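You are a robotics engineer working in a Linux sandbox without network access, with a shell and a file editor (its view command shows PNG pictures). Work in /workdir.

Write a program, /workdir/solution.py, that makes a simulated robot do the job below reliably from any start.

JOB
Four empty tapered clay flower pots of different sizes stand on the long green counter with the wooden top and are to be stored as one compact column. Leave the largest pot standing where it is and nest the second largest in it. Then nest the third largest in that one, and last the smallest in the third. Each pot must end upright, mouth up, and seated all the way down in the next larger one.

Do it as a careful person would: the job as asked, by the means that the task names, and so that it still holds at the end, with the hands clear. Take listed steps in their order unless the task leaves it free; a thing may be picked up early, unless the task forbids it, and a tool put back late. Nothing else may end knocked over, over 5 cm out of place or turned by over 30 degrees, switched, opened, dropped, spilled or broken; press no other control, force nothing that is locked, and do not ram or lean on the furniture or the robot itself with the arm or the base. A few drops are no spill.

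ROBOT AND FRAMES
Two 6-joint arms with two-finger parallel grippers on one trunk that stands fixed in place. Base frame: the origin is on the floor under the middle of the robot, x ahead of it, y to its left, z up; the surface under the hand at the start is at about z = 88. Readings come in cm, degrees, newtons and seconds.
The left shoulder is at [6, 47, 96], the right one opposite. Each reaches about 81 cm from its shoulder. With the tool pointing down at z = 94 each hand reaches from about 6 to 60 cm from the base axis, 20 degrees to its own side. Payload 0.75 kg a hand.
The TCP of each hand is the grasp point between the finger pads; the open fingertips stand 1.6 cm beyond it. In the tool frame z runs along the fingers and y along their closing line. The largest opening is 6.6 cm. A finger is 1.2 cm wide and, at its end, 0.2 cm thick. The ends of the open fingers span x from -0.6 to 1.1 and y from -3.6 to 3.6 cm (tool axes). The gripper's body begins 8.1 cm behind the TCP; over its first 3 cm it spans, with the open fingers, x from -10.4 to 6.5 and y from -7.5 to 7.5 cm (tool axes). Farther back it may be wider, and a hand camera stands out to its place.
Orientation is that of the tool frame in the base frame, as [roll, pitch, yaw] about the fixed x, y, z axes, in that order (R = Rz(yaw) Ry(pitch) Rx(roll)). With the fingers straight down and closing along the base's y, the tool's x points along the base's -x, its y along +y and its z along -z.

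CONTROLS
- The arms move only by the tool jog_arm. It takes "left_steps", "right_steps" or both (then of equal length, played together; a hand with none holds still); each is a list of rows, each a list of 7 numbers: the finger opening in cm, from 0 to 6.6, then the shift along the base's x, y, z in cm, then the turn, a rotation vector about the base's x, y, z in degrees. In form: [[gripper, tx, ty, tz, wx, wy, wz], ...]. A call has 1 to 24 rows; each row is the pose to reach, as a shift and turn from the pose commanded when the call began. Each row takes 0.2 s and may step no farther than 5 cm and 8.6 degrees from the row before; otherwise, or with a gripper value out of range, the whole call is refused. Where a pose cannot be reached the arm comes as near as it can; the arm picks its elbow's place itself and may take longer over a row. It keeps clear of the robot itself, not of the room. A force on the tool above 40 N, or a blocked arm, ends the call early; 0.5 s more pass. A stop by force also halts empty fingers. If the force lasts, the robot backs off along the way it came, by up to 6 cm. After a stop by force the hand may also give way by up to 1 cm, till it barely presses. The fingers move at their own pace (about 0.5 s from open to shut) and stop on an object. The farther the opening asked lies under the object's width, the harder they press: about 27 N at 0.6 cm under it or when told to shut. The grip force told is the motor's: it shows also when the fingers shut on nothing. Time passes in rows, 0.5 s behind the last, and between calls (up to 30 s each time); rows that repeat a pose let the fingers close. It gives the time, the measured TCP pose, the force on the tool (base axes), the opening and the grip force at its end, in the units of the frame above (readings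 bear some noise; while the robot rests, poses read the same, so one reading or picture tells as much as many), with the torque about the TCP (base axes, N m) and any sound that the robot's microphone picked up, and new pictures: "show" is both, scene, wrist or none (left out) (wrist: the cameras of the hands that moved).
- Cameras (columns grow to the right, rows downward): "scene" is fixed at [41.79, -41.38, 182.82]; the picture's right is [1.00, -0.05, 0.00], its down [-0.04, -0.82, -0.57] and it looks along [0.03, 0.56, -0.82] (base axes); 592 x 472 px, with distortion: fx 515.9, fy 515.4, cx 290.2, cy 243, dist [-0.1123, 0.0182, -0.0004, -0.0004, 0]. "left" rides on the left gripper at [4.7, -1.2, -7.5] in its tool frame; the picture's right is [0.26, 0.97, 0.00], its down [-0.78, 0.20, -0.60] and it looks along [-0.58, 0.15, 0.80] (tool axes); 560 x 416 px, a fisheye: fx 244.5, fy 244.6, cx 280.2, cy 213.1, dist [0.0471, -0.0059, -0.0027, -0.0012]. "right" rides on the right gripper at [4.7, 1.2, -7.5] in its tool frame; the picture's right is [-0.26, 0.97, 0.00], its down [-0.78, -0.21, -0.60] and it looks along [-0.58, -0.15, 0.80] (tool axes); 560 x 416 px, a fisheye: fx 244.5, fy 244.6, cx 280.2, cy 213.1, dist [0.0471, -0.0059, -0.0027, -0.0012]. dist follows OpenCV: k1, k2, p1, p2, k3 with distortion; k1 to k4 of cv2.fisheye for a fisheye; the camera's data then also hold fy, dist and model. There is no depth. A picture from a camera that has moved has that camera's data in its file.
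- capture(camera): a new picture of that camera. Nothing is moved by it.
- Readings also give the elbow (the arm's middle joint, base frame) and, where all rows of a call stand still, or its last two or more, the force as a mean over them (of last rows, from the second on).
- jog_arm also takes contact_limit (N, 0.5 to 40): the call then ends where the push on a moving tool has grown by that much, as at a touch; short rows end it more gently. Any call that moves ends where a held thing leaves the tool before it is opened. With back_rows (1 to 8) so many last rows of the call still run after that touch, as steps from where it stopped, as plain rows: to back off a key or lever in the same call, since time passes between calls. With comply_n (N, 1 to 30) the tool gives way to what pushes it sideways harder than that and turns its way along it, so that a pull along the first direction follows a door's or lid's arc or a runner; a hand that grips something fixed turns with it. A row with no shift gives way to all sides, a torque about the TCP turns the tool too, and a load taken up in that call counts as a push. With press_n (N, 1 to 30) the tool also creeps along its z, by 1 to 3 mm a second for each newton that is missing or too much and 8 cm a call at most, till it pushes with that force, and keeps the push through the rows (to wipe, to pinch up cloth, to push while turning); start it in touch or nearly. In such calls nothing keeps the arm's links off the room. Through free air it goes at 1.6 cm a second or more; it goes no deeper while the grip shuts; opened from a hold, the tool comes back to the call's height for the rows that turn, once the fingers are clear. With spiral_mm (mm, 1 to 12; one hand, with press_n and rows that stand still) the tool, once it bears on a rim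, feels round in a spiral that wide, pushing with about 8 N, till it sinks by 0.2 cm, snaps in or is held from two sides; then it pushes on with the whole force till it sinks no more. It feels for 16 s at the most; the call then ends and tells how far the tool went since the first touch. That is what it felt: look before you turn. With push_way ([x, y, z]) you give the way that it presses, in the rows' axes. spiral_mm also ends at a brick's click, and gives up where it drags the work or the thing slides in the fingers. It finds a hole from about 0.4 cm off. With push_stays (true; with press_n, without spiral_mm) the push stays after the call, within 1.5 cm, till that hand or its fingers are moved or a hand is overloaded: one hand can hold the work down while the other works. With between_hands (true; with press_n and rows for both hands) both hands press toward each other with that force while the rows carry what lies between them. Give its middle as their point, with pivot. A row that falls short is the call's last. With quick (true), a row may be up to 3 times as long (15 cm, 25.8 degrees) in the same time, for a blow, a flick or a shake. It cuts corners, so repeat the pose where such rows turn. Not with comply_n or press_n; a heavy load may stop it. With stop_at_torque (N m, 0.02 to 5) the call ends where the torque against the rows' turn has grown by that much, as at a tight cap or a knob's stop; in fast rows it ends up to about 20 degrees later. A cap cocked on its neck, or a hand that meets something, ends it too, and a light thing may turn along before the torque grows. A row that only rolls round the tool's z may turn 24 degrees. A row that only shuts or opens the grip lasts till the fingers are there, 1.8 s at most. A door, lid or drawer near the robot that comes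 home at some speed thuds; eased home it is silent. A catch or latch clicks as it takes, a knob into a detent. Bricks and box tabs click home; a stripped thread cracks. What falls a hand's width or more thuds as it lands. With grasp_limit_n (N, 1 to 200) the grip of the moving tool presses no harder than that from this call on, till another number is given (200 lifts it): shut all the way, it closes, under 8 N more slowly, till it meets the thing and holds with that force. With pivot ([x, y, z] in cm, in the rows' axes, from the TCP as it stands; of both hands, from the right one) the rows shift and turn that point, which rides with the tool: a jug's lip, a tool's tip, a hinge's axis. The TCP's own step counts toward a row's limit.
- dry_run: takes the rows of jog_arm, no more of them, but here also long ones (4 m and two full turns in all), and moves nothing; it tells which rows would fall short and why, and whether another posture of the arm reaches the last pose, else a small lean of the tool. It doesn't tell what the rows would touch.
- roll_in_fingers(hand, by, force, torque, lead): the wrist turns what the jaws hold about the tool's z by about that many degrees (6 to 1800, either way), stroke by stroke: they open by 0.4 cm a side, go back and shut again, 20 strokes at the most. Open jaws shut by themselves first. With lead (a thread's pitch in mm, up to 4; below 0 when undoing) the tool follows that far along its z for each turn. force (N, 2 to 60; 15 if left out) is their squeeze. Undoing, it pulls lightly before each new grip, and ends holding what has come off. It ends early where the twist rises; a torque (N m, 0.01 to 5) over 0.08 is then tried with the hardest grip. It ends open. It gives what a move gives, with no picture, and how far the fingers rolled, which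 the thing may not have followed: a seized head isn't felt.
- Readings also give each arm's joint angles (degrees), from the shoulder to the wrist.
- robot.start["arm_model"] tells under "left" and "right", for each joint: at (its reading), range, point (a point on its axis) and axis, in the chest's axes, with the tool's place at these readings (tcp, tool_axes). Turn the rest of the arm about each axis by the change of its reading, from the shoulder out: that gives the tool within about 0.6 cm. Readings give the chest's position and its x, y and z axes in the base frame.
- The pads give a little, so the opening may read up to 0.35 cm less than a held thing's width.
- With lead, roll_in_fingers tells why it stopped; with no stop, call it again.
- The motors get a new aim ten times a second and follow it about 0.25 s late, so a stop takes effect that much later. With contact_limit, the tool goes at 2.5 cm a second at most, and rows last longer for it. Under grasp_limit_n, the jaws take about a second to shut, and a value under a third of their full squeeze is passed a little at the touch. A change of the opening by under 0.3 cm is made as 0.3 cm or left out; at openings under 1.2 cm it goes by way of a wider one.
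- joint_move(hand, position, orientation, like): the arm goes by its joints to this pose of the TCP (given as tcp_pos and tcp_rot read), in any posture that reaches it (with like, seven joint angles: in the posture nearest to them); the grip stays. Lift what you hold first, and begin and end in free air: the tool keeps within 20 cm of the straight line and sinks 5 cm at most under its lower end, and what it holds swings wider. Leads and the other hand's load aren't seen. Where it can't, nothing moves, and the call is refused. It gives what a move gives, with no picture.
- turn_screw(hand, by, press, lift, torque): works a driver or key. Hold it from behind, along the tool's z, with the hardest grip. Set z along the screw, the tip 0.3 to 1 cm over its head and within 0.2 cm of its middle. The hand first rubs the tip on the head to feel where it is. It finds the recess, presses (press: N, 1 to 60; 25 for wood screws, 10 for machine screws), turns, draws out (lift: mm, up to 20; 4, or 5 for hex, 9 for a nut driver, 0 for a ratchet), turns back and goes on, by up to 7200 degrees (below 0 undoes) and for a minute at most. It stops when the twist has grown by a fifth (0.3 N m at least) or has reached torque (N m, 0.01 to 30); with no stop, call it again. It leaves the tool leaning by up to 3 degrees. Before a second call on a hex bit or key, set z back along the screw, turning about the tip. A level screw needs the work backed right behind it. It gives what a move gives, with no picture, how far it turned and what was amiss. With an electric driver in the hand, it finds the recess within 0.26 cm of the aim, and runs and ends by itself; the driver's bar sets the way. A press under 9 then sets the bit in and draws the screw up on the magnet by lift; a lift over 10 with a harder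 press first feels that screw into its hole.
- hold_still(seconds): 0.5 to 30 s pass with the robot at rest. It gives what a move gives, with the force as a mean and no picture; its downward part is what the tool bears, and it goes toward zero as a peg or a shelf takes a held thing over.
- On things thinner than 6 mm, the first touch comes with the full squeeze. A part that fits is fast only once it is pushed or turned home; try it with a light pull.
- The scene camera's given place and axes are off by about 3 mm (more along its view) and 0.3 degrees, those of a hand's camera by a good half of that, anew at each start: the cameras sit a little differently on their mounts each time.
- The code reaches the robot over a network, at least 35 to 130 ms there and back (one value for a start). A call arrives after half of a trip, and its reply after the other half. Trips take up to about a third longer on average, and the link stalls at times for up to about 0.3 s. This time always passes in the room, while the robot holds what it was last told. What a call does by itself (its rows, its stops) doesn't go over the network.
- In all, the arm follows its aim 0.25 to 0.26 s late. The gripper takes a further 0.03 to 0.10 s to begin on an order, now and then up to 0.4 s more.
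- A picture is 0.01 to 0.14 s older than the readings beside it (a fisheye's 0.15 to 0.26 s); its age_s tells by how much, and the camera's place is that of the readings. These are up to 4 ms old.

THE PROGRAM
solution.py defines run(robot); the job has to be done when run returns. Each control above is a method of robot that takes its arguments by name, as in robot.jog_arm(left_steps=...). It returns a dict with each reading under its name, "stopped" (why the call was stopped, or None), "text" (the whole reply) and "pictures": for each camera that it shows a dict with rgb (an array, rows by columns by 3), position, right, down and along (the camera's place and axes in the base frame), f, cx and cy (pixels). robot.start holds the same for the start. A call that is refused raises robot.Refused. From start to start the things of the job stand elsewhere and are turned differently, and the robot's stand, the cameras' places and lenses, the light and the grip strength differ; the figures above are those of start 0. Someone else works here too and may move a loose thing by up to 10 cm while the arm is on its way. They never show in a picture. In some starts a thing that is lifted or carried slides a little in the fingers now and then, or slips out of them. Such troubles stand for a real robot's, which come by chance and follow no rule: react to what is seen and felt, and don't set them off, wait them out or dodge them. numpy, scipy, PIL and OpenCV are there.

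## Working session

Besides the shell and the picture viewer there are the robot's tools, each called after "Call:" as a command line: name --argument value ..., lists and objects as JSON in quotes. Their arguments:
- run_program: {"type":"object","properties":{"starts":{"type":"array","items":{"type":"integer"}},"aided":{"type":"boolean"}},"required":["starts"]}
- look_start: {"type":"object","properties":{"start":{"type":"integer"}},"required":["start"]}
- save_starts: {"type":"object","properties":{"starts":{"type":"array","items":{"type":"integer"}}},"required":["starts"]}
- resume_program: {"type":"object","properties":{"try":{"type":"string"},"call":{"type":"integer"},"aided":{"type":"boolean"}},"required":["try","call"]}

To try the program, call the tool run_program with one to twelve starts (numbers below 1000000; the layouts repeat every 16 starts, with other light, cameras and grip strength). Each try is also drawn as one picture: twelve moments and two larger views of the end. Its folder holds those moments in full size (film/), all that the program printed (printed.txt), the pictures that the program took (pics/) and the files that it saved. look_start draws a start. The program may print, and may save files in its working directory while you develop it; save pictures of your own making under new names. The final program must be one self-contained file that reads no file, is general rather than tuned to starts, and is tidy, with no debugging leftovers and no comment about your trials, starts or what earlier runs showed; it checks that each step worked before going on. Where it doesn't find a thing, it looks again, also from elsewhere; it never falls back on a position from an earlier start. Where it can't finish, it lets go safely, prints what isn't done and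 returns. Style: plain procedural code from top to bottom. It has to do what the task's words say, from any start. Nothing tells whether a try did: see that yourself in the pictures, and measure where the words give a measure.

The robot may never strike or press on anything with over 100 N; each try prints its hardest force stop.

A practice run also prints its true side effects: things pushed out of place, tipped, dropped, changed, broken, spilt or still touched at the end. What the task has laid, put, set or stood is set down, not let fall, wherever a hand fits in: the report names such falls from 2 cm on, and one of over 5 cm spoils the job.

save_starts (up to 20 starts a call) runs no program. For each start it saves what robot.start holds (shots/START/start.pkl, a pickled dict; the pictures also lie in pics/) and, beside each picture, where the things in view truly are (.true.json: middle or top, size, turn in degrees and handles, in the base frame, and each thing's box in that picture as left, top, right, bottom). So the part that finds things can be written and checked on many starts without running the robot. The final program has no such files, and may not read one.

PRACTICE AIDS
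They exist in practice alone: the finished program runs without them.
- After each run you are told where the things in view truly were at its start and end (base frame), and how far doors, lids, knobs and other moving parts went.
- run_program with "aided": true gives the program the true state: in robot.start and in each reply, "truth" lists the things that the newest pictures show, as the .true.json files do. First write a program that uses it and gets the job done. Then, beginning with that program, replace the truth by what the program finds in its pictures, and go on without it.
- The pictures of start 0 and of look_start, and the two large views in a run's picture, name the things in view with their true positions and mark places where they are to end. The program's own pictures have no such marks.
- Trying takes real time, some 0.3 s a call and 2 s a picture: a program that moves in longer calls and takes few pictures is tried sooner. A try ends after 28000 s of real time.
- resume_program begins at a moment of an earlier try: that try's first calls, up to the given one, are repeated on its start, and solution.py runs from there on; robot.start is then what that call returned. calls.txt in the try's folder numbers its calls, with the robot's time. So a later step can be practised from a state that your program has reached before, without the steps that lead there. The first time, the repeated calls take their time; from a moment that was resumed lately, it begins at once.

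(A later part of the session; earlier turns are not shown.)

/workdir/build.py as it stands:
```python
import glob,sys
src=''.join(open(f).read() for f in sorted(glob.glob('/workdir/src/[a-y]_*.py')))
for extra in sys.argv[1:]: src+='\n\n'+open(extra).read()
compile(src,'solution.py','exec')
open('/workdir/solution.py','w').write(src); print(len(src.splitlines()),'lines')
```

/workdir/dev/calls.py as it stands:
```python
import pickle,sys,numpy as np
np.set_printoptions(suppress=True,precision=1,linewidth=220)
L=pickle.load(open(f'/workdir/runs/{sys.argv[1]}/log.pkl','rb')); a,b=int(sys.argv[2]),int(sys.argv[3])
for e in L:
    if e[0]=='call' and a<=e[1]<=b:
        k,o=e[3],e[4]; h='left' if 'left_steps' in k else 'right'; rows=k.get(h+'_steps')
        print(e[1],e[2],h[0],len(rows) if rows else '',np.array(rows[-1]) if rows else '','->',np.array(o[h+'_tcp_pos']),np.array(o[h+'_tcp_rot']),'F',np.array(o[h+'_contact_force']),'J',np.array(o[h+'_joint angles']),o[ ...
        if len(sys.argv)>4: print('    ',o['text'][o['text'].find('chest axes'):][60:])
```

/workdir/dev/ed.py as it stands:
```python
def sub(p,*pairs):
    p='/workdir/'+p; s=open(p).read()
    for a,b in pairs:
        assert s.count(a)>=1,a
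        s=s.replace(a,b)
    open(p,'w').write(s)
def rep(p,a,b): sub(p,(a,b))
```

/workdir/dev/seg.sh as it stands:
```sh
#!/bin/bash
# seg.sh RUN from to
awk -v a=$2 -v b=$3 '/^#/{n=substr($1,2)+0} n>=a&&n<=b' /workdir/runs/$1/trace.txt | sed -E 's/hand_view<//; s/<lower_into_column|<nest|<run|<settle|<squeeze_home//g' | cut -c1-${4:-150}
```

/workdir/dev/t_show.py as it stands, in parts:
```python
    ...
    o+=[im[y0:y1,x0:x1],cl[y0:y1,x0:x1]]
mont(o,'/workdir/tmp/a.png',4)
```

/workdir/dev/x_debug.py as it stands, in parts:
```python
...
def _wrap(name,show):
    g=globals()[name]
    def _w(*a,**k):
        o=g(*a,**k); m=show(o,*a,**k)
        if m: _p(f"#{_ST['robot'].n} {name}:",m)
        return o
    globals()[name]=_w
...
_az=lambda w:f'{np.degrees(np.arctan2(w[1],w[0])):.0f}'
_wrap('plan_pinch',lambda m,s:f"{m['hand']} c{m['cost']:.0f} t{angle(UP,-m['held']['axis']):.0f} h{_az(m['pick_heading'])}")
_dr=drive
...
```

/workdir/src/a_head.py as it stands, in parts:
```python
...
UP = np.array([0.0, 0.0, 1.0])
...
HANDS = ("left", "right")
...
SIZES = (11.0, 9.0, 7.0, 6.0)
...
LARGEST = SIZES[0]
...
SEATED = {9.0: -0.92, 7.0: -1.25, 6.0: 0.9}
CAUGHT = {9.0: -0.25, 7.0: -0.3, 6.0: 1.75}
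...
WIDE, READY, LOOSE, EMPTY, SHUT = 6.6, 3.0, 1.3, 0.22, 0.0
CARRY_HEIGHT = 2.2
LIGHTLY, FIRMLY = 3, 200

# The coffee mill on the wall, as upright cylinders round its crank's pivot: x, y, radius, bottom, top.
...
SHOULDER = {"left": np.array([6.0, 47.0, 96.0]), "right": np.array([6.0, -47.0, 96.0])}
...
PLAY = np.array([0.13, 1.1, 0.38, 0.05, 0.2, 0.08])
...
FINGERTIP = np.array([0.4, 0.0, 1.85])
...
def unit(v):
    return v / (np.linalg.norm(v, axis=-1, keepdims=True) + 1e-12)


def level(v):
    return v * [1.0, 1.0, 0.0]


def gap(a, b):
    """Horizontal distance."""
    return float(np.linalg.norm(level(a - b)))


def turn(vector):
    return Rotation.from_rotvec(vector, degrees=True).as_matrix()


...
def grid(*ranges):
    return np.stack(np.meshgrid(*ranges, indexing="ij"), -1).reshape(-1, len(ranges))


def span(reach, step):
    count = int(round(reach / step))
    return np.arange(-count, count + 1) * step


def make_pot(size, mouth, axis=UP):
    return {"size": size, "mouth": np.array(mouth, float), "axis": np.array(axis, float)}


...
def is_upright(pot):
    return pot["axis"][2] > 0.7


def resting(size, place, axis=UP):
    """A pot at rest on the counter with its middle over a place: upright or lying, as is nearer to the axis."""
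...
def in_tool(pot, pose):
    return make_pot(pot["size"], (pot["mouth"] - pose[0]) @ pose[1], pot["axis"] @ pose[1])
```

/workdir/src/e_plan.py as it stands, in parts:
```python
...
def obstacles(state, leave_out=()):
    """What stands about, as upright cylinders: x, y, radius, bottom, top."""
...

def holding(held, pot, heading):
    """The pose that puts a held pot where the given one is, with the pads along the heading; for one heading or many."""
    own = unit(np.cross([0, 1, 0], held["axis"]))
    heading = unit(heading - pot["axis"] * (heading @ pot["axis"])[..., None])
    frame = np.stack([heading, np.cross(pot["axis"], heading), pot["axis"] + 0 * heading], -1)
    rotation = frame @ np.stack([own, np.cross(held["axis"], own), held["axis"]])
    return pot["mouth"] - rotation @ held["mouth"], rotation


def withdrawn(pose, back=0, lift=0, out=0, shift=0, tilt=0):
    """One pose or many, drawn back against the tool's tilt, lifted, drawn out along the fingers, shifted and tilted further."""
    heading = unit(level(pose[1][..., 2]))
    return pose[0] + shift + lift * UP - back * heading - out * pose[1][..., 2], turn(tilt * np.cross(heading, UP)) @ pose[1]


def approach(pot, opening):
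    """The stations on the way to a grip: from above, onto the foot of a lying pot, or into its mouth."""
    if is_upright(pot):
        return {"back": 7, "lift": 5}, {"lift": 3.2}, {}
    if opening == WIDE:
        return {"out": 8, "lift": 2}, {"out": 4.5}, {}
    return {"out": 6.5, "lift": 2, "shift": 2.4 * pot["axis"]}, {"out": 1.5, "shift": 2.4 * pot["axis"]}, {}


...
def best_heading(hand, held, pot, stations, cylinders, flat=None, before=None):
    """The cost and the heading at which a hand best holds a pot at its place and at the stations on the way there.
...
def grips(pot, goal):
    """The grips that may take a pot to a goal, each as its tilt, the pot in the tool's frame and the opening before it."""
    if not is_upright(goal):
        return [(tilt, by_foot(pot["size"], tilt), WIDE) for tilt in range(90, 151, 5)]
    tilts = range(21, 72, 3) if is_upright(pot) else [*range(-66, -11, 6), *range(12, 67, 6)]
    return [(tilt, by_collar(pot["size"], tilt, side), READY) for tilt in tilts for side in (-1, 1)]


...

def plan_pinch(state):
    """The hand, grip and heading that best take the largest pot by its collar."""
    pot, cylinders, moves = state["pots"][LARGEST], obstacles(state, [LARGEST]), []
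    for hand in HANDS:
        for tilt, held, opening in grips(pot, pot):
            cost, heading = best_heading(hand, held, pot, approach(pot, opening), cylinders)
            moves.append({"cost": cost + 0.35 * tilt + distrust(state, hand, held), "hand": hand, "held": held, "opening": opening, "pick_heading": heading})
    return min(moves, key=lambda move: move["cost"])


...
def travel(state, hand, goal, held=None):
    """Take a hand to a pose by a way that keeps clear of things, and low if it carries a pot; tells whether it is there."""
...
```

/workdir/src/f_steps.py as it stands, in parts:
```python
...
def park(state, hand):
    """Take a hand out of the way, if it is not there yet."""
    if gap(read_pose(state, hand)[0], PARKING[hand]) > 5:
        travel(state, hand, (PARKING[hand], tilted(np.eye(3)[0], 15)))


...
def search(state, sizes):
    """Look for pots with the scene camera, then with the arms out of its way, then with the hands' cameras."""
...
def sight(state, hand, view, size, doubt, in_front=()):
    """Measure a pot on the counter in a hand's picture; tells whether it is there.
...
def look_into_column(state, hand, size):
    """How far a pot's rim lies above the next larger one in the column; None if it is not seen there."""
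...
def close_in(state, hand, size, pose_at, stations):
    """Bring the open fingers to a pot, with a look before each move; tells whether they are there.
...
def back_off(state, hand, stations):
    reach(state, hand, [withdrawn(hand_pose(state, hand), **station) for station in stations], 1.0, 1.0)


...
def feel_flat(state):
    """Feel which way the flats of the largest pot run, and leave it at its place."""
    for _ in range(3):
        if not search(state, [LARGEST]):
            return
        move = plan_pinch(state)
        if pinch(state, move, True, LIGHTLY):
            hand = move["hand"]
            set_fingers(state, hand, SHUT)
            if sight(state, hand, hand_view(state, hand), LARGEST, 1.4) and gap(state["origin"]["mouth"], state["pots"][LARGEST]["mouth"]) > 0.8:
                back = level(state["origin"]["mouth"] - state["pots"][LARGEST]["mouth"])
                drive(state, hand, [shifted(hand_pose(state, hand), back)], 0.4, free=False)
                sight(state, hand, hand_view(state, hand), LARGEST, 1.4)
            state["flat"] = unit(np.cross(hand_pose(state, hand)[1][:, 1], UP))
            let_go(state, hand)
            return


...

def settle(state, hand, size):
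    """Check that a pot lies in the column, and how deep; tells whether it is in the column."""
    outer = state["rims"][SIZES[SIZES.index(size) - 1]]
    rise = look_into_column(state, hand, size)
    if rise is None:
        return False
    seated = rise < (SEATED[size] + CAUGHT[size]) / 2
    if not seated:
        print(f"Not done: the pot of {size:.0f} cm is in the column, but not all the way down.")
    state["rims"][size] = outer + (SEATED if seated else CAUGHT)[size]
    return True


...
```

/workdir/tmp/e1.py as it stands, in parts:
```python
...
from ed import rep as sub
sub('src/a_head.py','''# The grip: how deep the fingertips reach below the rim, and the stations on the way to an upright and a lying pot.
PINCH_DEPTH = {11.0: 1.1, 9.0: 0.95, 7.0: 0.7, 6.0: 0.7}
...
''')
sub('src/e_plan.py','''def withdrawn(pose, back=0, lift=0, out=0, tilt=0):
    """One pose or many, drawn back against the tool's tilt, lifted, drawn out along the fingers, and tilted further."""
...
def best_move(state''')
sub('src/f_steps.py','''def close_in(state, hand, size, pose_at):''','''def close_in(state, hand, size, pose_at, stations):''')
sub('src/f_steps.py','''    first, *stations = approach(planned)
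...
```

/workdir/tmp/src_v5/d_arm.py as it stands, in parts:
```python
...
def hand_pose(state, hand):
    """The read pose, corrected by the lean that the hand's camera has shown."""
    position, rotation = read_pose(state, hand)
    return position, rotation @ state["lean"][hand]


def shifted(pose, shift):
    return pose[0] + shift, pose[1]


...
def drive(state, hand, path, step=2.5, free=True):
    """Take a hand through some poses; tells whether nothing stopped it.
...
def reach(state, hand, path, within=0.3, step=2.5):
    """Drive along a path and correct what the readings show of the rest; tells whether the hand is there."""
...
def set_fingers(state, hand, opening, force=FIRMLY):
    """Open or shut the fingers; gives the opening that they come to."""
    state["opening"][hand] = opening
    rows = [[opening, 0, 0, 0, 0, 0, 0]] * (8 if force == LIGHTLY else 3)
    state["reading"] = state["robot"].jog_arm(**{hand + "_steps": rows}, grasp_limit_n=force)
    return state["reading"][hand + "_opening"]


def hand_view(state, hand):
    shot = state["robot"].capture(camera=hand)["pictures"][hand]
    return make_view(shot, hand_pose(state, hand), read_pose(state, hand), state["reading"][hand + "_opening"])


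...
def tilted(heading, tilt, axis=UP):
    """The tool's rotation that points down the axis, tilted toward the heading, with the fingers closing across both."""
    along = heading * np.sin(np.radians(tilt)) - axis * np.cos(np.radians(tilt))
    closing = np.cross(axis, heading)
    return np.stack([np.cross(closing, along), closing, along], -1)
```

```bash
cd /workdir; bash dev/seg.sh 028_start20 56 112 250 | grep -v "fit " | sed -E 's/11:\[[^]]*\]t[0-9]+y-?[0-9]+ 9:\[[^]]*\]t[0-9]+y-?[0-9]+//; s/ 6:.*//'; echo; bash dev/seg.sh 028_start22 140 200 250 | grep -v "fit " | sed -E 's/11:.* 6:/6:/'
```

```text
#56 view 98 look_into_column tcp [50.2 3.2 106.1] open 3.03   7:[66.2 -16.6 91.1]t0y-90
#56 find_rim: [-0.92 0.51]
#56 look_into_column: 9.0 -0.92 true [0.0 0.0 -0.9] col [52.8 0.0]y109 t0 dyaw 0
#56 settle: True
#56 nest: True
#56 plan_move: 7.0 right t45 s1 o3.0 c16 h30>42 nest True goal [53.3 0.0 97.1]
#62 view 110 close_in<pinch tcp [58.3 -18.8 99.4] open 3.03   7:[66.2 -16.6 91.1]t0y-90
#65 view 116 close_in<pinch tcp [64.5 -14.2 98.8] open 3.03   7:[66.2 -16.6 91.1]t0y-90
#66 close_in: True
#67 view 120 adjust<pinch tcp [64.1 -14.2 95.7] open 3.03   7:[66.2 -16.6 91.1]t0y-90
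#68 set_fingers: 0.0 f200 -> 0.54 lean [1.0 0.9 -0.8] az 30
#70 view 124 adjust<pinch tcp [64.2 -14.3 95.7] open 3.03   7:[66.2 -16.4 91.1]t0y-90
#73 view 130 adjust<pinch tcp [64.1 -14.4 95.7] open 3.03   7:[66.2 -16.4 91.1]t0y-90
#74 set_fingers: 0.0 f200 -> 0.78 lean [0.9 0.8 -0.7] az 38
#76 view 134 adjust<pinch tcp [64.1 -14.4 95.7] open 2.99   7:[66.2 -16.2 91.1]t0y-88
#78 view 138 adjust<pinch tcp [65.0 -13.6 95.6] open 2.99   7:[66.2 -16.2 91.1]t0y-88
#82 view 146 adjust<pinch tcp [64.8 -13.4 95.4] open 2.99   7:[66.2 -16.2 91.1]t0y-88
#83 set_fingers: 0.0 f200 -> 0.61 lean [1.6 -0.2 -1.4] az 20
#85 view 150 adjust<pinch tcp [64.8 -13.4 95.5] open 3.03   7:[66.0 -16.0 91.1]t0y-92
#88 view 156 adjust<pinch tcp [65.1 -13.0 95.3] open 3.03   7:[66.0 -16.0 91.1]t0y-92
#89 set_fingers: 0.0 f200 -> 0.71 lean [1.8 -0.4 -1.6] az 10
#91 view 160 adjust<pinch tcp [65.1 -12.9 95.5] open 3.03   7:[66.1 -16.0 91.1]t0y-89
#95 view 168 adjust<pinch tcp [64.3 -13.6 95.4] open 3.03   7:[66.1 -16.0 91.1]t0y-89
#97 view 172 adjust<pinch tcp [64.4 -13.5 95.5] open 3.03   7:[66.1 -16.0 91.1]t0y-89
#98 set_fingers: 0.0 f200 -> 0.65 lean [1.3 0.6 -1.1] az 28
#100 view 176 adjust<pinch tcp [64.3 -13.6 95.5] open 3.03   7:[66.1 -15.7 91.1]t0y-87
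#102 view 180 adjust<pinch tcp [63.9 -13.7 95.6] open 3.03   7:[66.1 -15.7 91.1]t0y-87
#103 set_fingers: 0.0 f200 -> 0.78 lean [0.9 1.0 -0.7] az 40
#105 view 184 adjust<pinch tcp [63.8 -13.7 95.8] open 2.96   7:[66.1 -15.2 91.1]t0y-85
#109 view 192 adjust<pinch tcp [65.0 -12.4 95.3] open 2.96   7:[66.1 -15.2 91.1]t0y-85
#110 set_fingers: 0.0 f200 -> 0.82 lean [1.5 -0.0 -1.3] az 16
#110 pinch: True
#112 view 197 pick tcp [65.0 -12.3 97.0] open 0.82   7:[66.4 -15.1 92.9]t1y-80
#112 pick: True

#140 view 252 scene_view<search   6:[52.2 -19.1 90.7]t0y13
#140 find_pots: 6:[52.3 -19.0]1.17 11:[59.5 -5.2]0.90
#140 plan_move: 6.0 right t45 s-1 o3.0 c16 h30>24 nest True goal [59.5 -5.2 95.5]
#143 view 256 close_in<pinch tcp [46.9 -25.4 99.9] open 3.0  6:[52.2 -19.1 90.7]t0y13
#147 view 264 close_in<pinch tcp [53.5 -21.0 96.8] open 3.0  6:[52.2 -19.1 90.7]t0y13
#148 close_in: True
#149 view 268 adjust<pinch tcp [53.4 -21.6 93.5] open 3.0  6:[52.2 -19.1 90.7]t0y13
#150 set_fingers: 0.0 f200 -> 0.62 lean [-1.9 -1.9 2.2] az 30
#152 view 272 adjust<pinch tcp [53.4 -21.5 93.5] open 3.02  6:[52.4 -19.2 90.7]t0y14
#156 view 280 adjust<pinch tcp [53.1 -21.7 93.6] open 3.02  6:[52.4 -19.2 90.7]t0y14
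#160 view 288 adjust<pinch tcp [53.3 -21.8 93.8] open 3.02  6:[52.4 -19.2 90.7]t0y14
#161 set_fingers: 0.0 f200 -> 0.8 lean [-2.4 -1.2 2.6] az 18
#163 view 292 adjust<pinch tcp [53.3 -21.8 93.8] open 3.0  6:[52.6 -19.3 90.7]t0y11
#166 view 298 adjust<pinch tcp [54.8 -21.5 93.8] open 3.0  6:[52.9 -19.4 90.7]t0y10
#170 view 306 adjust<pinch tcp [54.4 -20.9 93.6] open 3.0  6:[52.9 -19.4 90.7]t0y10
#171 set_fingers: 0.0 f200 -> 0.72 lean [-1.6 -1.6 1.9] az 44
#173 view 310 adjust<pinch tcp [54.4 -20.8 93.7] open 3.02  6:[53.1 -19.2 90.7]t0y4
#176 view 316 adjust<pinch tcp [54.0 -21.1 93.7] open 3.02  6:[53.1 -19.2 90.7]t0y4
#180 view 324 adjust<pinch tcp [54.3 -21.4 93.8] open 3.02  6:[53.1 -19.2 90.7]t0y4
#181 set_fingers: 0.0 f200 -> 0.52 lean [-2.2 -2.0 2.5] az 28
#183 view 328 adjust<pinch tcp [54.3 -21.5 93.8] open 3.02  6:[53.4 -19.4 90.7]t0y1
#186 view 334 adjust<pinch tcp [55.0 -21.7 93.7] open 3.02  6:[53.4 -19.4 90.7]t0y1
#188 view 338 adjust<pinch tcp [54.8 -21.6 93.6] open 3.02  6:[53.4 -19.4 90.7]t0y1
#189 set_fingers: 0.0 f200 -> 0.72 lean [-1.8 -2.2 2.1] az 34
#191 view 342 adjust<pinch tcp [54.8 -21.4 93.7] open 3.02  6:[53.7 -19.4 90.7]t0y-3
#193 view 346 adjust<pinch tcp [54.2 -21.6 93.6] open 3.02  6:[53.7 -19.4 90.7]t0y-3
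#195 view 350 adjust<pinch tcp [54.6 -22.1 93.8] open 3.02  6:[53.7 -19.4 90.7]t0y-3
#196 set_fingers: 0.0 f200 -> 0.56 lean [-2.5 -1.1 2.7] az 16
#198 view 354 adjust<pinch tcp [54.7 -22.0 93.9] open 3.04  6:[53.9 -19.6 90.7]t0y-3
```

```bash
cd /workdir; ls dev; cat > dev/t_flat.py <<'EOF'
import sys,glob,re,numpy as np
import matplotlib; matplotlib.use('Agg'); import matplotlib.pyplot as plt
R=[]
for f in sorted(sum([glob.glob(f'/workdir/runs/{a}*/trace.txt') for a in sys.argv[1:]],[])):
    L=open(f).read().split('\n'); cur=None; Y={}; pend=None
    for l in L:
        m=re.search(r'plan_move: (\d+).0 (\w+) t(\d+) s(-?1) .*nest True',l)
        if m: cur=(int(m[1]),m[2],int(m[3]),int(m[4]))
        elif 'plan_move' in l or 'plan_pinch' in l: cur=None
        if ' view ' in l:
            y={int(a):int(c) for a,b,c in re.findall(r' (\d+):\[[^]]*\]t(\d+)y(-?\d+)',l)}
            if pend and pend[0] in y: R.append((*pend,y[pend[0]],f.split('/')[-2])); 
            pend=None; Y.update(y)
        m=re.search(r'set_fingers: 0.0 f200 -> ([\d.]+) .* az (-?\d+)',l)
        if m and cur and cur[0] in Y: pend=(cur[0],cur[2],cur[3],float(m[1]),int(m[2]),Y[cur[0]])
A=np.array([r[:7] for r in R],float); w=lambda a:(a+22.5)%45-22.5
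fig,ax=plt.subplots(2,3,figsize=(15,8))
for k,D in enumerate((9,7,6)):
    a=A[A[:,0]==D]
    for j,c in enumerate((5,6)):
        ax[j,k].scatter(-a[:,2]*w(a[:,4]-a[:,c]-22.5),a[:,3],c=a[:,1],vmin=24,vmax=51,cmap='jet',s=18); ax[j,k].set_title(f"{D} {'before after'.split()[j]} n={len(a)}"); ax[j,k].grid(); ax[j,k].set_ylim(.3,1)
plt.tight_layout(); plt.savefig('/workdir/tmp/a.png',dpi=75)
EOF
python dev/t_flat.py 015 016 017 018 019 028
```

```text
calib.py
calib2.py
calls.py
col.py
cols.py
cz.py
data.py
depth.py
ed.py
explore_lib.py
geo.py
kin.py
lg.py
mk_deep.py
mont.py
polar.py
prof.py
raw.py
rect.py
seg.sh
sm.py
t_clay.py
t_col.py
t_cover.py
t_cv.py
t_drive.py
t_find.py
t_harm.py
t_harm2.py
t_held.py
t_lag.py
t_m.py
t_mill.py
t_mill2.py
t_mill3.py
t_miss.py
t_phase.py
t_pinch.py
t_plan.py
t_pol.py
t_refit.py
t_scan.py
t_scan2.py
t_scene.py
t_seat.py
t_show.py
t_slide.py
t_tau.py
t_tau2.py
t_tilt.py
t_tone.py
t_tr.py
t_tr2.py
t_w.py
t_wall.py
tr.sh
track.py
vis.py
x_debug.py
x_deep.py
x_deep2.py
x_depth.py
x_drop.py
x_feel.py
x_inside.py
x_mill.py
x_noop.py
x_touch.py
x_wall.py
zoom.pyTraceback (most recent call last):
  File "/workdir/dev/t_flat.py", line 2, in <module>
    import matplotlib; matplotlib.use('Agg'); import matplotlib.pyplot as plt
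    ^^^^^^^^^^^^^^^^^
ModuleNotFoundError: No module named 'matplotlib'
```

View /workdir/tmp/a.png

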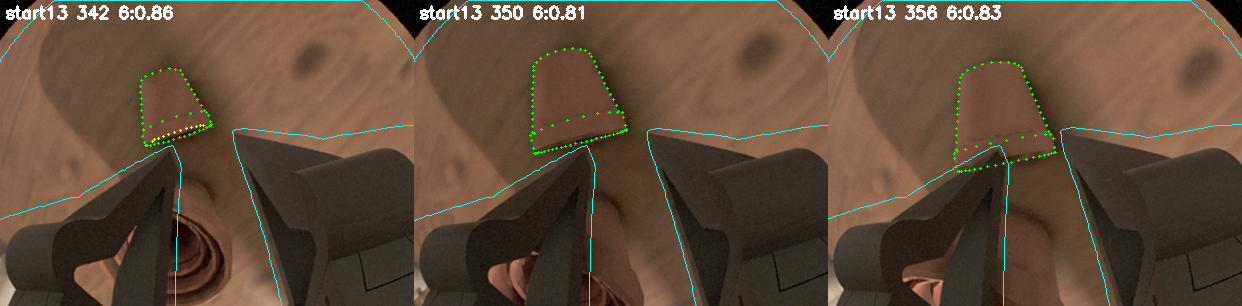

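```bash
cd /workdir; cat > dev/plot.py <<'EOF'
import cv2,numpy as np
def scatter(x,y,c,xl,yl,cl,title,dx,dy,W=400,H=260):
    im=np.full((H,W,3),255,np.uint8); X=lambda v:int(30+(v-xl[0])/(xl[1]-xl[0])*(W-40)); Y=lambda v:int(H-18-(v-yl[0])/(yl[1]-yl[0])*(H-36))
    for v in np.arange(np.ceil(xl[0]/dx)*dx,xl[1]+1e-9,dx): cv2.line(im,(X(v),Y(yl[0])),(X(v),Y(yl[1])),(220,)*3); cv2.putText(im,f'{v:g}',(X(v)-8,H-4),0,.35,(0,0,0))
    for v in np.arange(np.ceil(yl[0]/dy)*dy,yl[1]+1e-9,dy): cv2.line(im,(X(xl[0]),Y(v)),(X(xl[1]),Y(v)),(220,)*3); cv2.putText(im,f'{v:.2g}',(0,Y(v)+4),0,.35,(0,0,0))
    col=cv2.applyColorMap(np.uint8(np.clip((np.array(c)-cl[0])/(cl[1]-cl[0]),0,1)*255).reshape(-1,1),cv2.COLORMAP_JET)[:,0] if len(x) else []
    for a,b,k in zip(x,y,col): cv2.circle(im,(X(a),Y(b)),3,tuple(int(v) for v in k),-1)
    cv2.putText(im,title,(35,13),0,.45,(0,0,0)); return im
EOF
python - <<'EOF'
s=open('/workdir/dev/t_flat.py').read()
s=s.replace("import matplotlib; matplotlib.use('Agg'); import matplotlib.pyplot as plt","from plot import *")
s=s[:s.index('fig,ax')]+'''rows=[]
for j,c in enumerate((5,6)):
    row=[]
    for D in (9,7,6):
        a=A[A[:,0]==D]; row.append(scatter(-a[:,2]*w(a[:,4]-a[:,c]-22.5),a[:,3],a[:,1],(-23,23),(.3,1),(24,51),f"{D} {'before after'.split()[j]} n={len(a)}",5,.1))
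    rows.append(np.hstack(row))
cv2.imwrite('/workdir/tmp/a.png',np.vstack(rows))
'''
open('/workdir/dev/t_flat.py','w').write(s)
EOF
python dev/t_flat.py 015 016 017 018 019 028
```

```text
(no output)
```

View /workdir/tmp/a.png

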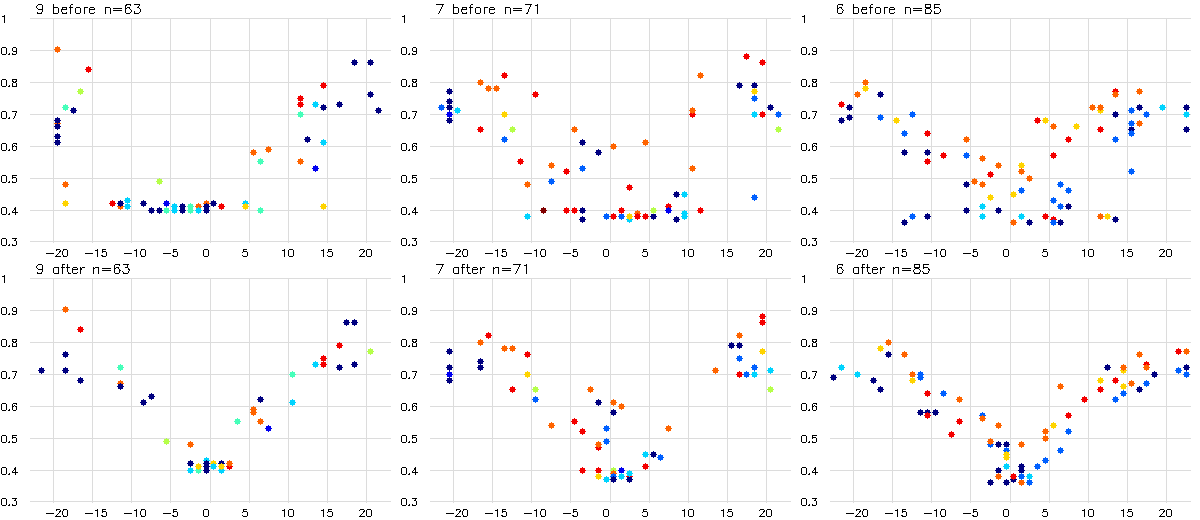

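```bash
cd /workdir; cat > dev/t_tol.py <<'EOF'
import sys,glob,re,numpy as np
R={9:[],7:[],6:[]}
for f in sorted(sum([glob.glob(f'/workdir/runs/{a}*/trace.txt') for a in sys.argv[1:]],[])):
    last=None; wd=None
    for l in open(f):
        if ' view ' in l and 'check' in l: last={int(a):int(c) for a,b,c in re.findall(r' (\d+):\[[^]]*\]t(\d+)y(-?\d+)',l)}
        m=re.search(r'set_fingers: 0.0 f200 -> ([\d.]+)',l)
        if m: wd=m[1]
        m=re.search(r'look_into_column: (\d).0 \S+ true \[\S+ \S+ (\S+)\]',l)
        if m and last:
            D=int(m[1]); O={9:11,7:9,6:7}[D]
            if D in last and O in last: R[D].append((int(abs((last[D]-last[O]+22.5)%45-22.5)),'' if float(m[2])<{9:-.75,7:-1.9,6:-1}[D] else 'C'))
            last=None
for D in R: print(D,' '.join(f'{a}{b}' for a,b in sorted(R[D])))
EOF
python dev/t_tol.py 00 01 02; cat dev/x_inside.py; ls runs | sed 's/_start.*//' | uniq -c | tr '\n' ' '
```

```text
9 0 0 0 0 0 0 0 0 0 0 0 0 1 1 1 1 1 1 2 3 3 4 10C
7 0 0 0 0 0 0 1 1 1 1 1 1 1 2 2 2 2 2 3 4 18C
6 0 0 0 0 0 0 1 1 1 1 1 1 1 2 2 3 3 3 4 6 13C 17C
def _t(robot,size):
    for cam in ('right','scene'):
        for t in robot.capture(camera=cam).get('truth') or []:
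            if t['name']=='clay pot' and 'centre' in t and abs(t['size'][0]-size)<.1: return f"{t['centre']} t{t['tilt']}"
def run(robot):
    state = {"robot": robot, "reading": robot.start, "pots": {}, "held": None, "rims":{11.:0},
             "fixtures": np.zeros((0, 5)), "lean": {hand: np.eye(3) for hand in HANDS}, "opening": {hand: WIDE for hand in HANDS}}
    search(state, SIZES); hand='right'
    for size,tilts,depth in ((7.,(10,30,45),1.5),(9.,(20,45),1.8)):
      for tilt in tilts:
        p=state['pots'][size]; h=unit(level(p['mouth']-SHOULDER[hand]))
        R=tilted(h,tilt)
        def pose():
            tip=state['pots'][size]['mouth']+depth*(np.tan(np.radians(tilt))*h-UP)
            return tip-R@FINGERTIP,R
        set_fingers(state,hand,1.3); travel(state,hand,withdrawn(pose(),5,7))
        for st,db in ((3.5,3),(0,1.4),(0,.7)):
            sight(state,hand,hand_view(state,hand),size,db); reach(state,hand,[withdrawn(pose(),0,st)],.15,1)
        w=set_fingers(state,hand,6.6,12); w=set_fingers(state,hand,6.6,12)
        print(size,tilt,'open',w,state['reading']['right_grip_force'],_t(robot,size))
        P=hand_pose(state,hand)
        ok=reach(state,hand,[shifted(P,2*UP)],.3,.8); print('  lifted',ok,state['reading']['stopped'],state['reading']['right_opening'],_t(robot,size))
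        state['reading']=robot.hold_still(seconds=15); print('  15 s',state['reading']['right_opening'],_t(robot,size))
        reach(state,hand,[shifted(P,2*UP+[0,2,0]),shifted(P,2*UP+[0,-2,0]),shifted(P,2*UP)],.3,2.5); print('  moved',state['reading']['right_opening'],_t(robot,size))
        reach(state,hand,[P],.3,.8); set_fingers(state,hand,1.3); rise(state,hand,6)
      1 002       1 003       1 004       3 005      12 007       2 008       4 009       1 010       4 011       1 012       1 013       4 014       3 015       6 016       3 017       6 018      10 019       1 020       1 021       1 022       1 023       1 024       7 025       1 026       1 027      12 028 
```

```bash
cd /workdir; grep -l "lifted" runs/*/printed.txt | while read f; do echo $f; cut -c1-140 $f | head -30; done; python dev/calls.py 2>&1 | head -3; grep -n "" runs/028_start20/calls.txt | sed -n '126,130p' | cut -c1-150
```

```text
runs/013_start8/printed.txt
7.0 10 open 3.67 0.0 [50.3, -28.9, 91.2] t1
  lifted True None 3.67 [50.2, -28.9, 93.0] t1
  15 s 3.71 [50.2, -28.9, 93.1] t1
  moved 3.71 [50.1, -28.7, 93.2] t1
7.0 30 open 3.6 0.0 [50.5, -28.9, 91.1] t0
  lifted True None 3.64 [50.5, -28.8, 93.1] t0
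  15 s 3.71 [50.5, -28.8, 93.1] t0
  moved 3.71 [50.3, -28.8, 92.8] t1
7.0 45 open 3.13 0.1 [50.6, -29.1, 91.2] t2
  lifted True None 3.82 [51.1, -28.6, 92.9] t10
  15 s 3.92 [51.2, -28.6, 92.9] t11
  moved 4.0 [51.4, -28.6, 93.0] t12
9.0 20 open 5.44 0.1 [32.7, 4.9, 92.1] t1
  lifted True None 5.44 [32.8, 5.0, 93.9] t1
  15 s 5.47 [32.8, 4.9, 93.6] t1
  moved 5.47 [32.5, 4.8, 94.0] t1
9.0 45 open 4.86 0.0 [32.7, 4.5, 92.1] t0
  lifted True None 6.59 [33.5, 4.7, 92.0] t0
  15 s 6.59 [33.5, 4.7, 92.0] t0
  moved 6.59 [33.5, 4.7, 92.0] t0
Traceback (most recent call last):
  File "/workdir/dev/calls.py", line 3, in <module>
    L=pickle.load(open(f'/workdir/runs/{sys.argv[1]}/log.pkl','rb')); a,b=int(sys.argv[2]),int(sys.argv[3])
126:126 195.8 s jog_arm
127:127 197.9 s jog_arm
128:128 198.1 s capture
129:129 199.6 s jog_arm
130:130 203.0 s jog_arm
```

```bash
cd /workdir; for D in 9 7 6; do grep -h "look_into_column: $D" runs/01[89]*/trace.txt runs/02*/trace.txt | awk '{print $4"("$8")"}' | sed 's/\]//' | sort -n | uniq -c | awk '{printf "%s x%s ",$2,$1}'; echo; done; grep -h "find_rim" runs/01[89]*/trace.txt runs/02*/trace.txt | awk '{print $4}' | sort -n | head -20 | tr '\n' ' '
cat > tmp/e2.py <<'EOF'
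import sys; sys.path.insert(0,'dev')
from ed import rep as sub
sub('src/a_head.py','''LIGHTLY, FIRMLY = 3, 200
''','''LIGHTLY, GENTLY, FIRMLY = 3, 12, 200
SPREAD_DEPTH = {9.0: 1.3, 7.0: 0.9, 6.0: 0.9}
TWIST = 15
''')
sub('src/d_arm.py','(8 if force == LIGHTLY else 3)','(3 if force == FIRMLY else 8)')
sub('src/e_plan.py','''def holding(held''','''def by_inside(size, rim, tilt):
    """The largest pot in the tool's frame when the fingers are inside a pot in it whose rim lies at the given height."""
    heading = np.eye(3)[0]
    rotation = tilted(heading, tilt)
    tip = (SPREAD_DEPTH[size] + 0.5) * np.tan(np.radians(tilt)) * heading + (rim - SPREAD_DEPTH[size]) * UP
    return in_tool(make_pot(LARGEST, np.zeros(3)), (tip - rotation @ FINGERTIP, rotation))


def holding(held''')
sub('src/e_plan.py','''    """The stations on the way to a grip: from above, onto the foot of a lying pot, or into its mouth."""
    if is_upright(pot):
''','''    """The stations on the way to a grip: into the column, onto a collar, onto the foot of a lying pot, or into its mouth."""
    if opening == LOOSE:
        return {"back": 7, "lift": 7}, {"lift": 4.5}, {}
    if is_upright(pot):
''')
sub('src/e_plan.py','''def plan_pinch(state):
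    """The hand, grip and heading that best take the largest pot by its collar."""
    pot, cylinders, moves = state["pots"][LARGEST], obstacles(state, [LARGEST]), []
    for hand in HANDS:
        for tilt, held, opening in grips(pot, pot):
            cost, heading = best_heading(hand, held, pot, approach(pot, opening), cylinders)
            moves.append({"cost": cost + 0.35 * tilt + distrust''','''def plan_pinch(state, choice, tilt_cost):
    """The hand and heading that best take one of some grips on the column."""
    pot, cylinders, moves = state["pots"][LARGEST], obstacles(state, [LARGEST]), []
    for hand in HANDS:
        for tilt, held, opening in choice:
            cost, heading = best_heading(hand, held, pot, approach(pot, opening), cylinders)
            moves.append({"cost": cost + tilt_cost * tilt + distrust''')
sub('src/f_steps.py','''move = plan_pinch(state)''','''move = plan_pinch(state, grips(state["pots"][LARGEST], state["pots"][LARGEST]), 0.35)''')
sub('src/f_steps.py','''def settle(state, hand, size):
    """Check that a pot lies in the column, and how deep; tells whether it is in the column."""
    outer = state["rims"][SIZES[SIZES.index(size) - 1]]
    rise = look_into_column(state, hand, size)
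    if rise is None:
        return False
    seated = rise < (SEATED[size] + CAUGHT[size]) / 2
    if not seated:
        print(f"Not done: the pot of {size:.0f} cm is in the column, but not all the way down.")
    state["rims"][size] = outer + (SEATED if seated else CAUGHT)[size]
    return True
''','''def twist(state, size, rim):
    """Spread the fingers in a pot that has caught in the column, ease it up and turn it a little; gives the hand."""
    move = plan_pinch(state, [(tilt, by_inside(size, rim, tilt), LOOSE) for tilt in range(12, 61, 3)], 2)
    hand, stations = move["hand"], approach(state["pots"][LARGEST], LOOSE)
    park(state, HANDS[hand == "left"])
    set_fingers(state, hand, LOOSE)

    def pose_at(aside=-TWIST / 2):
        return holding(move["held"], state["pots"][LARGEST], turn(aside * UP) @ move["pick_heading"])

    if close_in(state, hand, LARGEST, pose_at, stations):
        set_fingers(state, hand, WIDE, GENTLY)
        drive(state, hand, [shifted(pose_at(aside), 0.6 * UP) for aside in span(TWIST / 2, 2.5)] + [pose_at(TWIST / 2)], 0.4)
        set_fingers(state, hand, LOOSE)
    back_off(state, hand, stations[1:2])
    return hand


def settle(state, hand, size):
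    """Check that a pot lies in the column, and twist it until it is all the way down; tells whether it is in the column."""
    outer = state["rims"][SIZES[SIZES.index(size) - 1]]
    for tries_left in range(5, -1, -1):
        rise = look_into_column(state, hand, size) if search(state, [LARGEST]) else None
        if rise is None:
            return False
        if rise < 0.55 * SEATED[size] + 0.45 * CAUGHT[size]:
            state["rims"][size] = outer + SEATED[size]
            return True
        if tries_left:
            hand = twist(state, size, outer + rise)
    print(f"Not done: the pot of {size:.0f} cm is in the column, but not all the way down.")
    state["rims"][size] = outer + rise
    return True
''')
sub('dev/x_debug.py',"_wrap('plan_pinch',lambda m,s:","_wrap('plan_pinch',lambda m,s,*a:")
EOF
python tmp/e2.py
cat > dev/x_twist.py <<'EOF'
def _twist_test(robot):
    state = {"robot": robot, "reading": robot.start, "pots": {}, "rims": {LARGEST: 0.0, 9.0:-0.92}, "flat": None, "held": None, "failed": [],
             "fixtures": np.zeros((0, 5)), "aim": {}, "play": {hand: (-PLAY, PLAY) for hand in HANDS}, "lean": {hand: np.eye(3) for hand in HANDS}, "opening": {hand: WIDE for hand in HANDS}}
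    for t in robot.capture(camera='right')['truth']:
        if t['name']=='clay pot' and 'centre' in t and round(t['size'][0])==11: state['pots'][11.]=resting(11.,np.array(t['centre']))
    settle(state,'right',7.0)
run=_twist_test
EOF
python build.py dev/x_twist.py dev/x_debug.py
```

```text
-1.07(-0.9) x1 -1.02(-0.9) x2 -0.97(-0.9) x2 -0.92(-0.9) x6 -0.87(-0.9) x7 -0.82(-0.9) x4 [-0.04([0.0) x1 [-0.07([0.0) x1 [-0.18([0.0) x1 [-0.37([0.0) x1 [-0.49([-19.1) x1 [0.10([0.0) x1 
-1.50(-2.1) x1 -1.35(-2.1) x4 -1.30(-2.1) x4 -1.25(-2.1) x8 -1.20(-2.1) x2 -1.15(-2.1) x1 -0.30(-1.2) x1 [-0.01([0.0) x1 [-0.11([0.1) x1 [-0.24([0.1) x1 [0.04([0.0) x2 [0.14([0.0) x1 
[-0.04([0.0) x1 [-0.05([0.0) x1 [-0.15([0.0) x1 [-0.18([0.0) x1 [-0.21([0.0) x1 [-0.30([0.1) x1 0.80(-1.2) x3 0.85(-1.2) x5 0.90(-1.2) x9 0.95(-1.2) x3 1.95(0.6) x1 
at at at at at at at at at at at at at at at at at at at at 1299 lines
```

Call:
resume_program --try "028_start20" --call 128 --aided true

```text
start 20: the program ran to its end; ended at 321 s after 60 calls; force stops 0; side effects: none; picture: runs/029_start20/film.png
truly, at the start (base frame, cm): clay pot middle [33.7, 1.9, 92.0], turned -3.0 degrees; clay pot middle [66.2, -16.6, 91.1], turned -90.0 degrees; clay pot top [33.7, 1.9, 88.5], turned -3.0 degrees; clay pot middle [40.4, -10.9, 90.7], turned 79.0 degrees; clay pot top [66.2, -16.6, 88.5], turned -90.0 degrees; clay pot middle [52.5, 0.2, 92.9], turned 113.0 degrees; coffee mill crank middle [70.5, -28.8, 109.5], turned to 0.0 degrees (shut 0.0, open 360.0)
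truly, at the end (base frame, cm): clay pot middle [52.6, -0.5, 92.9], turned 24.0 degrees; clay pot middle [52.6, -0.5, 92.6], turned -21.0 degrees; clay pot middle [40.4, -10.9, 90.7], turned 79.0 degrees; clay pot middle [52.6, -0.5, 92.9], turned 114.0 degrees; batter jug middle [41.9, 44.8, 93.0], turned 30.0 degrees; coffee mill crank middle [70.5, -28.8, 109.5], turned to 0.0 degrees (shut 0.0, open 360.0); waffle iron lid middle [52.8, 72.0, 98.0], turned to -0.0 degrees (shut 0.0, open 105.0); grounds glass middle [78.2, -28.9, 92.3], turned -90.0 degrees; waffle iron middle [54.5, 72.0, 92.7], turned -90.0 degrees
truly, parts that move: coffee mill crank turns from 0 (shut) to 360 (open) degrees: 0 at the start, 0 to 0 on the way, 0 at the end; waffle iron lid turns from 0 (shut) to 105 (open) degrees: -0 at the start, -0 to -0 on the way, -0 at the end; waffle iron switch turns from 0 (shut) to 48 (open) degrees: 0 at the start, 0 to 0 on the way, 0 at the end; kettle lid turns from 0 (shut) to 82 (open) degrees: -0 at the start, -0 to -0 on the way, -0 at the end; Bougies drawer slides from 0 (shut) to 409 (open) mm: 0 at the start, 0 to 0 on the way, 0 at the end; Moules drawer slides from 0 (shut) to 409 (open) mm: 0 at the start, 0 to 0 on the way, 0 at the end; Bouchons drawer slides from 0 (shut) to 409 (open) mm: 0 at the start, 0 to 0 on the way, 0 at the end; kettle switch turns from 0 (shut) to 14 (open) degrees: 0 at the start, 0 to 0 on the way, 0 at the end
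```

```bash
cd /workdir; bash dev/seg.sh 029_start20 0 100 200 | sed -E 's/ 6:.*//' | grep -v "fit 11 .*look_into"
```

```text
#4 view 3 look_into_column tcp [49.8 -3.1 106.4] open 2.99  11:[52.8 0.0 92.9]t0y109 9:[52.8 0.0 92.9]t0y19 7:[52.8 0.1 93.5]t0y-53
#4 find_rim: [-0.25 0.85]
#4 look_into_column: 7.0 -0.25 true [0.0 0.1 -1.2] col [52.8 0.0]y109 t0 dyaw 18
#4 plan_pinch: left c91 t45 h-42
#7 set_fingers: 1.3 f200 -> 1.33 lean [0.0 0.0 0.0] az 1
#10 view 15 close_in<twist tcp [48.8 5.5 104.7] open 1.33  11:[52.8 0.0 92.9]t0y109 9:[52.8 0.0 92.9]t0y19 7:[52.8 0.1 93.5]t0y-53
     fit 11 sight<close_in<twist at [53.14 -0.08 97.32] d [0.20 -0.71 -1.04] ax [1.6 0.3] m 0.98 n 109 0.1s
#14 view 23 close_in<twist tcp [53.5 -0.3 101.5] open 1.33  11:[52.8 0.0 92.9]t0y109 9:[52.8 0.0 92.9]t0y19 7:[52.8 0.1 93.5]t0y-53
     fit 11 sight<close_in<twist at [53.09 -0.09 97.49] d [-0.21 -0.04 0.10] ax [0.2 0.2] m 0.98 n 72 0.1s
#16 close_in: True
#19 set_fingers: 1.3 f200 -> 1.26 lean [-1.0 -0.6 1.0] az -34
#23 view 38 look_into_column tcp [50.1 2.9 106.4] open 2.96  11:[52.2 -0.1 92.9]t0y99 9:[52.2 -0.1 92.9]t0y9 7:[52.2 0.1 93.5]t1y-62
#23 find_rim: [-0.45 0.80]
#23 look_into_column: 7.0 -0.45 true [0.0 0.2 -1.2] col [52.2 -0.1]y99 t1 dyaw 19
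#23 plan_pinch: right c91 t45 h48
#26 set_fingers: 1.3 f200 -> 1.29 lean [0.3 1.2 -0.3] az 0
#29 view 50 close_in<twist tcp [47.9 -4.4 103.6] open 1.29  11:[52.2 -0.1 92.9]t0y99 9:[52.2 -0.1 92.9]t0y9 7:[52.2 0.1 93.5]t1y-62
     fit 11 sight<close_in<twist at [52.35 0.52 98.11] d [-0.46 0.67 0.71] ax [0.3 -0.3] m 0.90 n 92 0.1s
#33 view 58 close_in<twist tcp [52.7 0.8 101.6] open 1.29  11:[52.2 -0.1 92.9]t0y99 9:[52.2 -0.1 92.9]t0y9 7:[52.2 0.1 93.5]t1y-62
     fit 11 sight<close_in<twist at [52.32 0.21 98.18] d [-0.06 -0.29 0.07] ax [-0.1 0.7] m 0.91 n 69 0.1s
#36 close_in: True
#39 set_fingers: 1.3 f200 -> 6.12 lean [0.3 0.9 -0.3] az 55
#40 STOP stopped in row 3 (right hand): the held thing left the tool; the commanded pose is now the measured one | stopped in row 3 (right hand): the held thing left the tool; the commanded pose is no
#40 reach: failed miss [-0.6 0.3 -3.7] back_off<twist
#44 view 77 look_into_column tcp [49.4 -2.9 106.5] open 3.03  11:[52.3 -0.7 92.9]t0y115 9:[52.3 -0.7 92.9]t0y25 7:[52.2 -0.8 93.5]t2y-33
#44 find_rim: [-0.45 0.85]
#44 look_into_column: 7.0 -0.45 true [-0.1 -0.1 -1.2] col [52.3 -0.7]y115 t2 dyaw -13
#44 plan_pinch: right c91 t45 h48
#45 set_fingers: 1.3 f200 -> 1.33 lean [0.0 1.6 -0.0] az 46
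#47 view 83 close_in<twist tcp [47.3 -4.5 104.5] open 1.33  11:[52.3 -0.7 92.9]t0y115 9:[52.3 -0.7 92.9]t0y25 7:[52.2 -0.8 93.5]t2y-33
     fit 11 sight<close_in<twist at [52.43 -0.05 98.05] d [-0.03 0.02 -0.06] ax [0.7 -0.4] m 0.91 n 99 0.1s
#51 view 91 close_in<twist tcp [52.8 0.1 102.0] open 1.33  11:[52.3 -0.7 92.9]t0y115 9:[52.3 -0.7 92.9]t0y25 7:[52.2 -0.8 93.5]t2y-33
     fit 11 sight<close_in<twist at [52.56 -0.45 98.12] d [0.07 -0.37 0.05] ax [-0.1 -1.7] m 0.89 n 67 0.1s
#52 close_in: True
#55 set_fingers: 1.3 f200 -> 1.26 lean [1.0 2.1 -1.0] az 55
#59 view 104 look_into_column tcp [49.6 -3.5 107.1] open 2.96  11:[52.6 -0.5 92.9]t0y114 9:[52.6 -0.5 92.9]t0y24 7:[52.6 -0.5 92.6]t0y-21
#59 find_rim: [-1.35 0.70]
#59 look_into_column: 7.0 -1.35 true [0.0 0.0 -2.1] col [52.6 -0.5]y114 t0 dyaw 0
#59 settle: True
END  11:[52.6 -0.5 92.9]t0y114 9:[52.6 -0.5 92.9]t0y24 7:[52.6 -0.5 92.6]t0y-21
```

```bash
cd /workdir; cat > dev/x_spread.py <<'EOF'
def _t(robot,size,hand):
    for cam in (hand,'scene'):
        for t in robot.capture(camera=cam).get('truth') or []:
            if t['name']=='clay pot' and 'centre' in t and abs(t['size'][0]-size)<.1: return t
def run(robot):
    state = {"robot": robot, "reading": robot.start, "pots": {}, "rims": {LARGEST: 0.0}, "flat": None, "held": None, "failed": [],
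             "fixtures": np.zeros((0, 5)), "aim": {}, "play": {hand: (-PLAY, PLAY) for hand in HANDS}, "lean": {hand: np.eye(3) for hand in HANDS}, "opening": {hand: WIDE for hand in HANDS}}
    search(state, SIZES); hand='right'; size=SIZE_; tilt=42
    home=state['pots'][size]['mouth'].copy(); h=unit(level(home-SHOULDER[hand])); first=True
    for depth,ahead,force in CONF_:
        o=f'd{depth} a{ahead} f{force}:'
        for n in range(3):
            R=tilted(h,tilt); held=in_tool(make_pot(size,np.zeros(3)),((depth*np.tan(np.radians(tilt))+ahead)*h-depth*UP-R@FINGERTIP,R))
            def pose(a=-7.5): return holding(held,state['pots'][size],turn(a*UP)@h)
            set_fingers(state,hand,1.3)
            if first: travel(state,hand,withdrawn(pose(),7,7)); sight(state,hand,hand_view(state,hand),size,3.5); first=False
            reach(state,hand,[withdrawn(pose(),0,4.5)],.3,1.2); sight(state,hand,hand_view(state,hand),size,2.5); reach(state,hand,[withdrawn(pose(),0,3),pose()],.3,1.2)
            t0=_t(robot,size,hand); w=set_fingers(state,hand,6.6,force)
            drive(state, hand, [shifted(pose(a), 0.8 * UP) for a in span(7.5, 2.5)], 0.4, free=False)
            t1=_t(robot,size,hand); w1=state['reading']['right_opening']
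            drive(state,hand,[pose(7.5)],.4); set_fingers(state,hand,1.3)
            if state['reading']['stopped']: set_fingers(state,hand,1.3)
            o+=f" | w{w:.1f}>{w1:.1f} dz{t1['centre'][2]-t0['centre'][2]:.1f} t{t1['tilt']} y{(t1['yaw']-t0['yaw']+180)%360-180:.0f} m{gap(np.array(t1['centre']),np.array(t0['centre'])):.1f}"
            reach(state,hand,[withdrawn(hand_pose(state,hand),0,4.5)],.5,1.2)
        print(o)
SIZE_=7.; CONF_=[(d,a,f) for d in(.5,.9,1.4) for a in(0,.6,1.2) for f in (8,)]
EOF
python build.py dev/x_spread.py
```

```text
1237 lines
```

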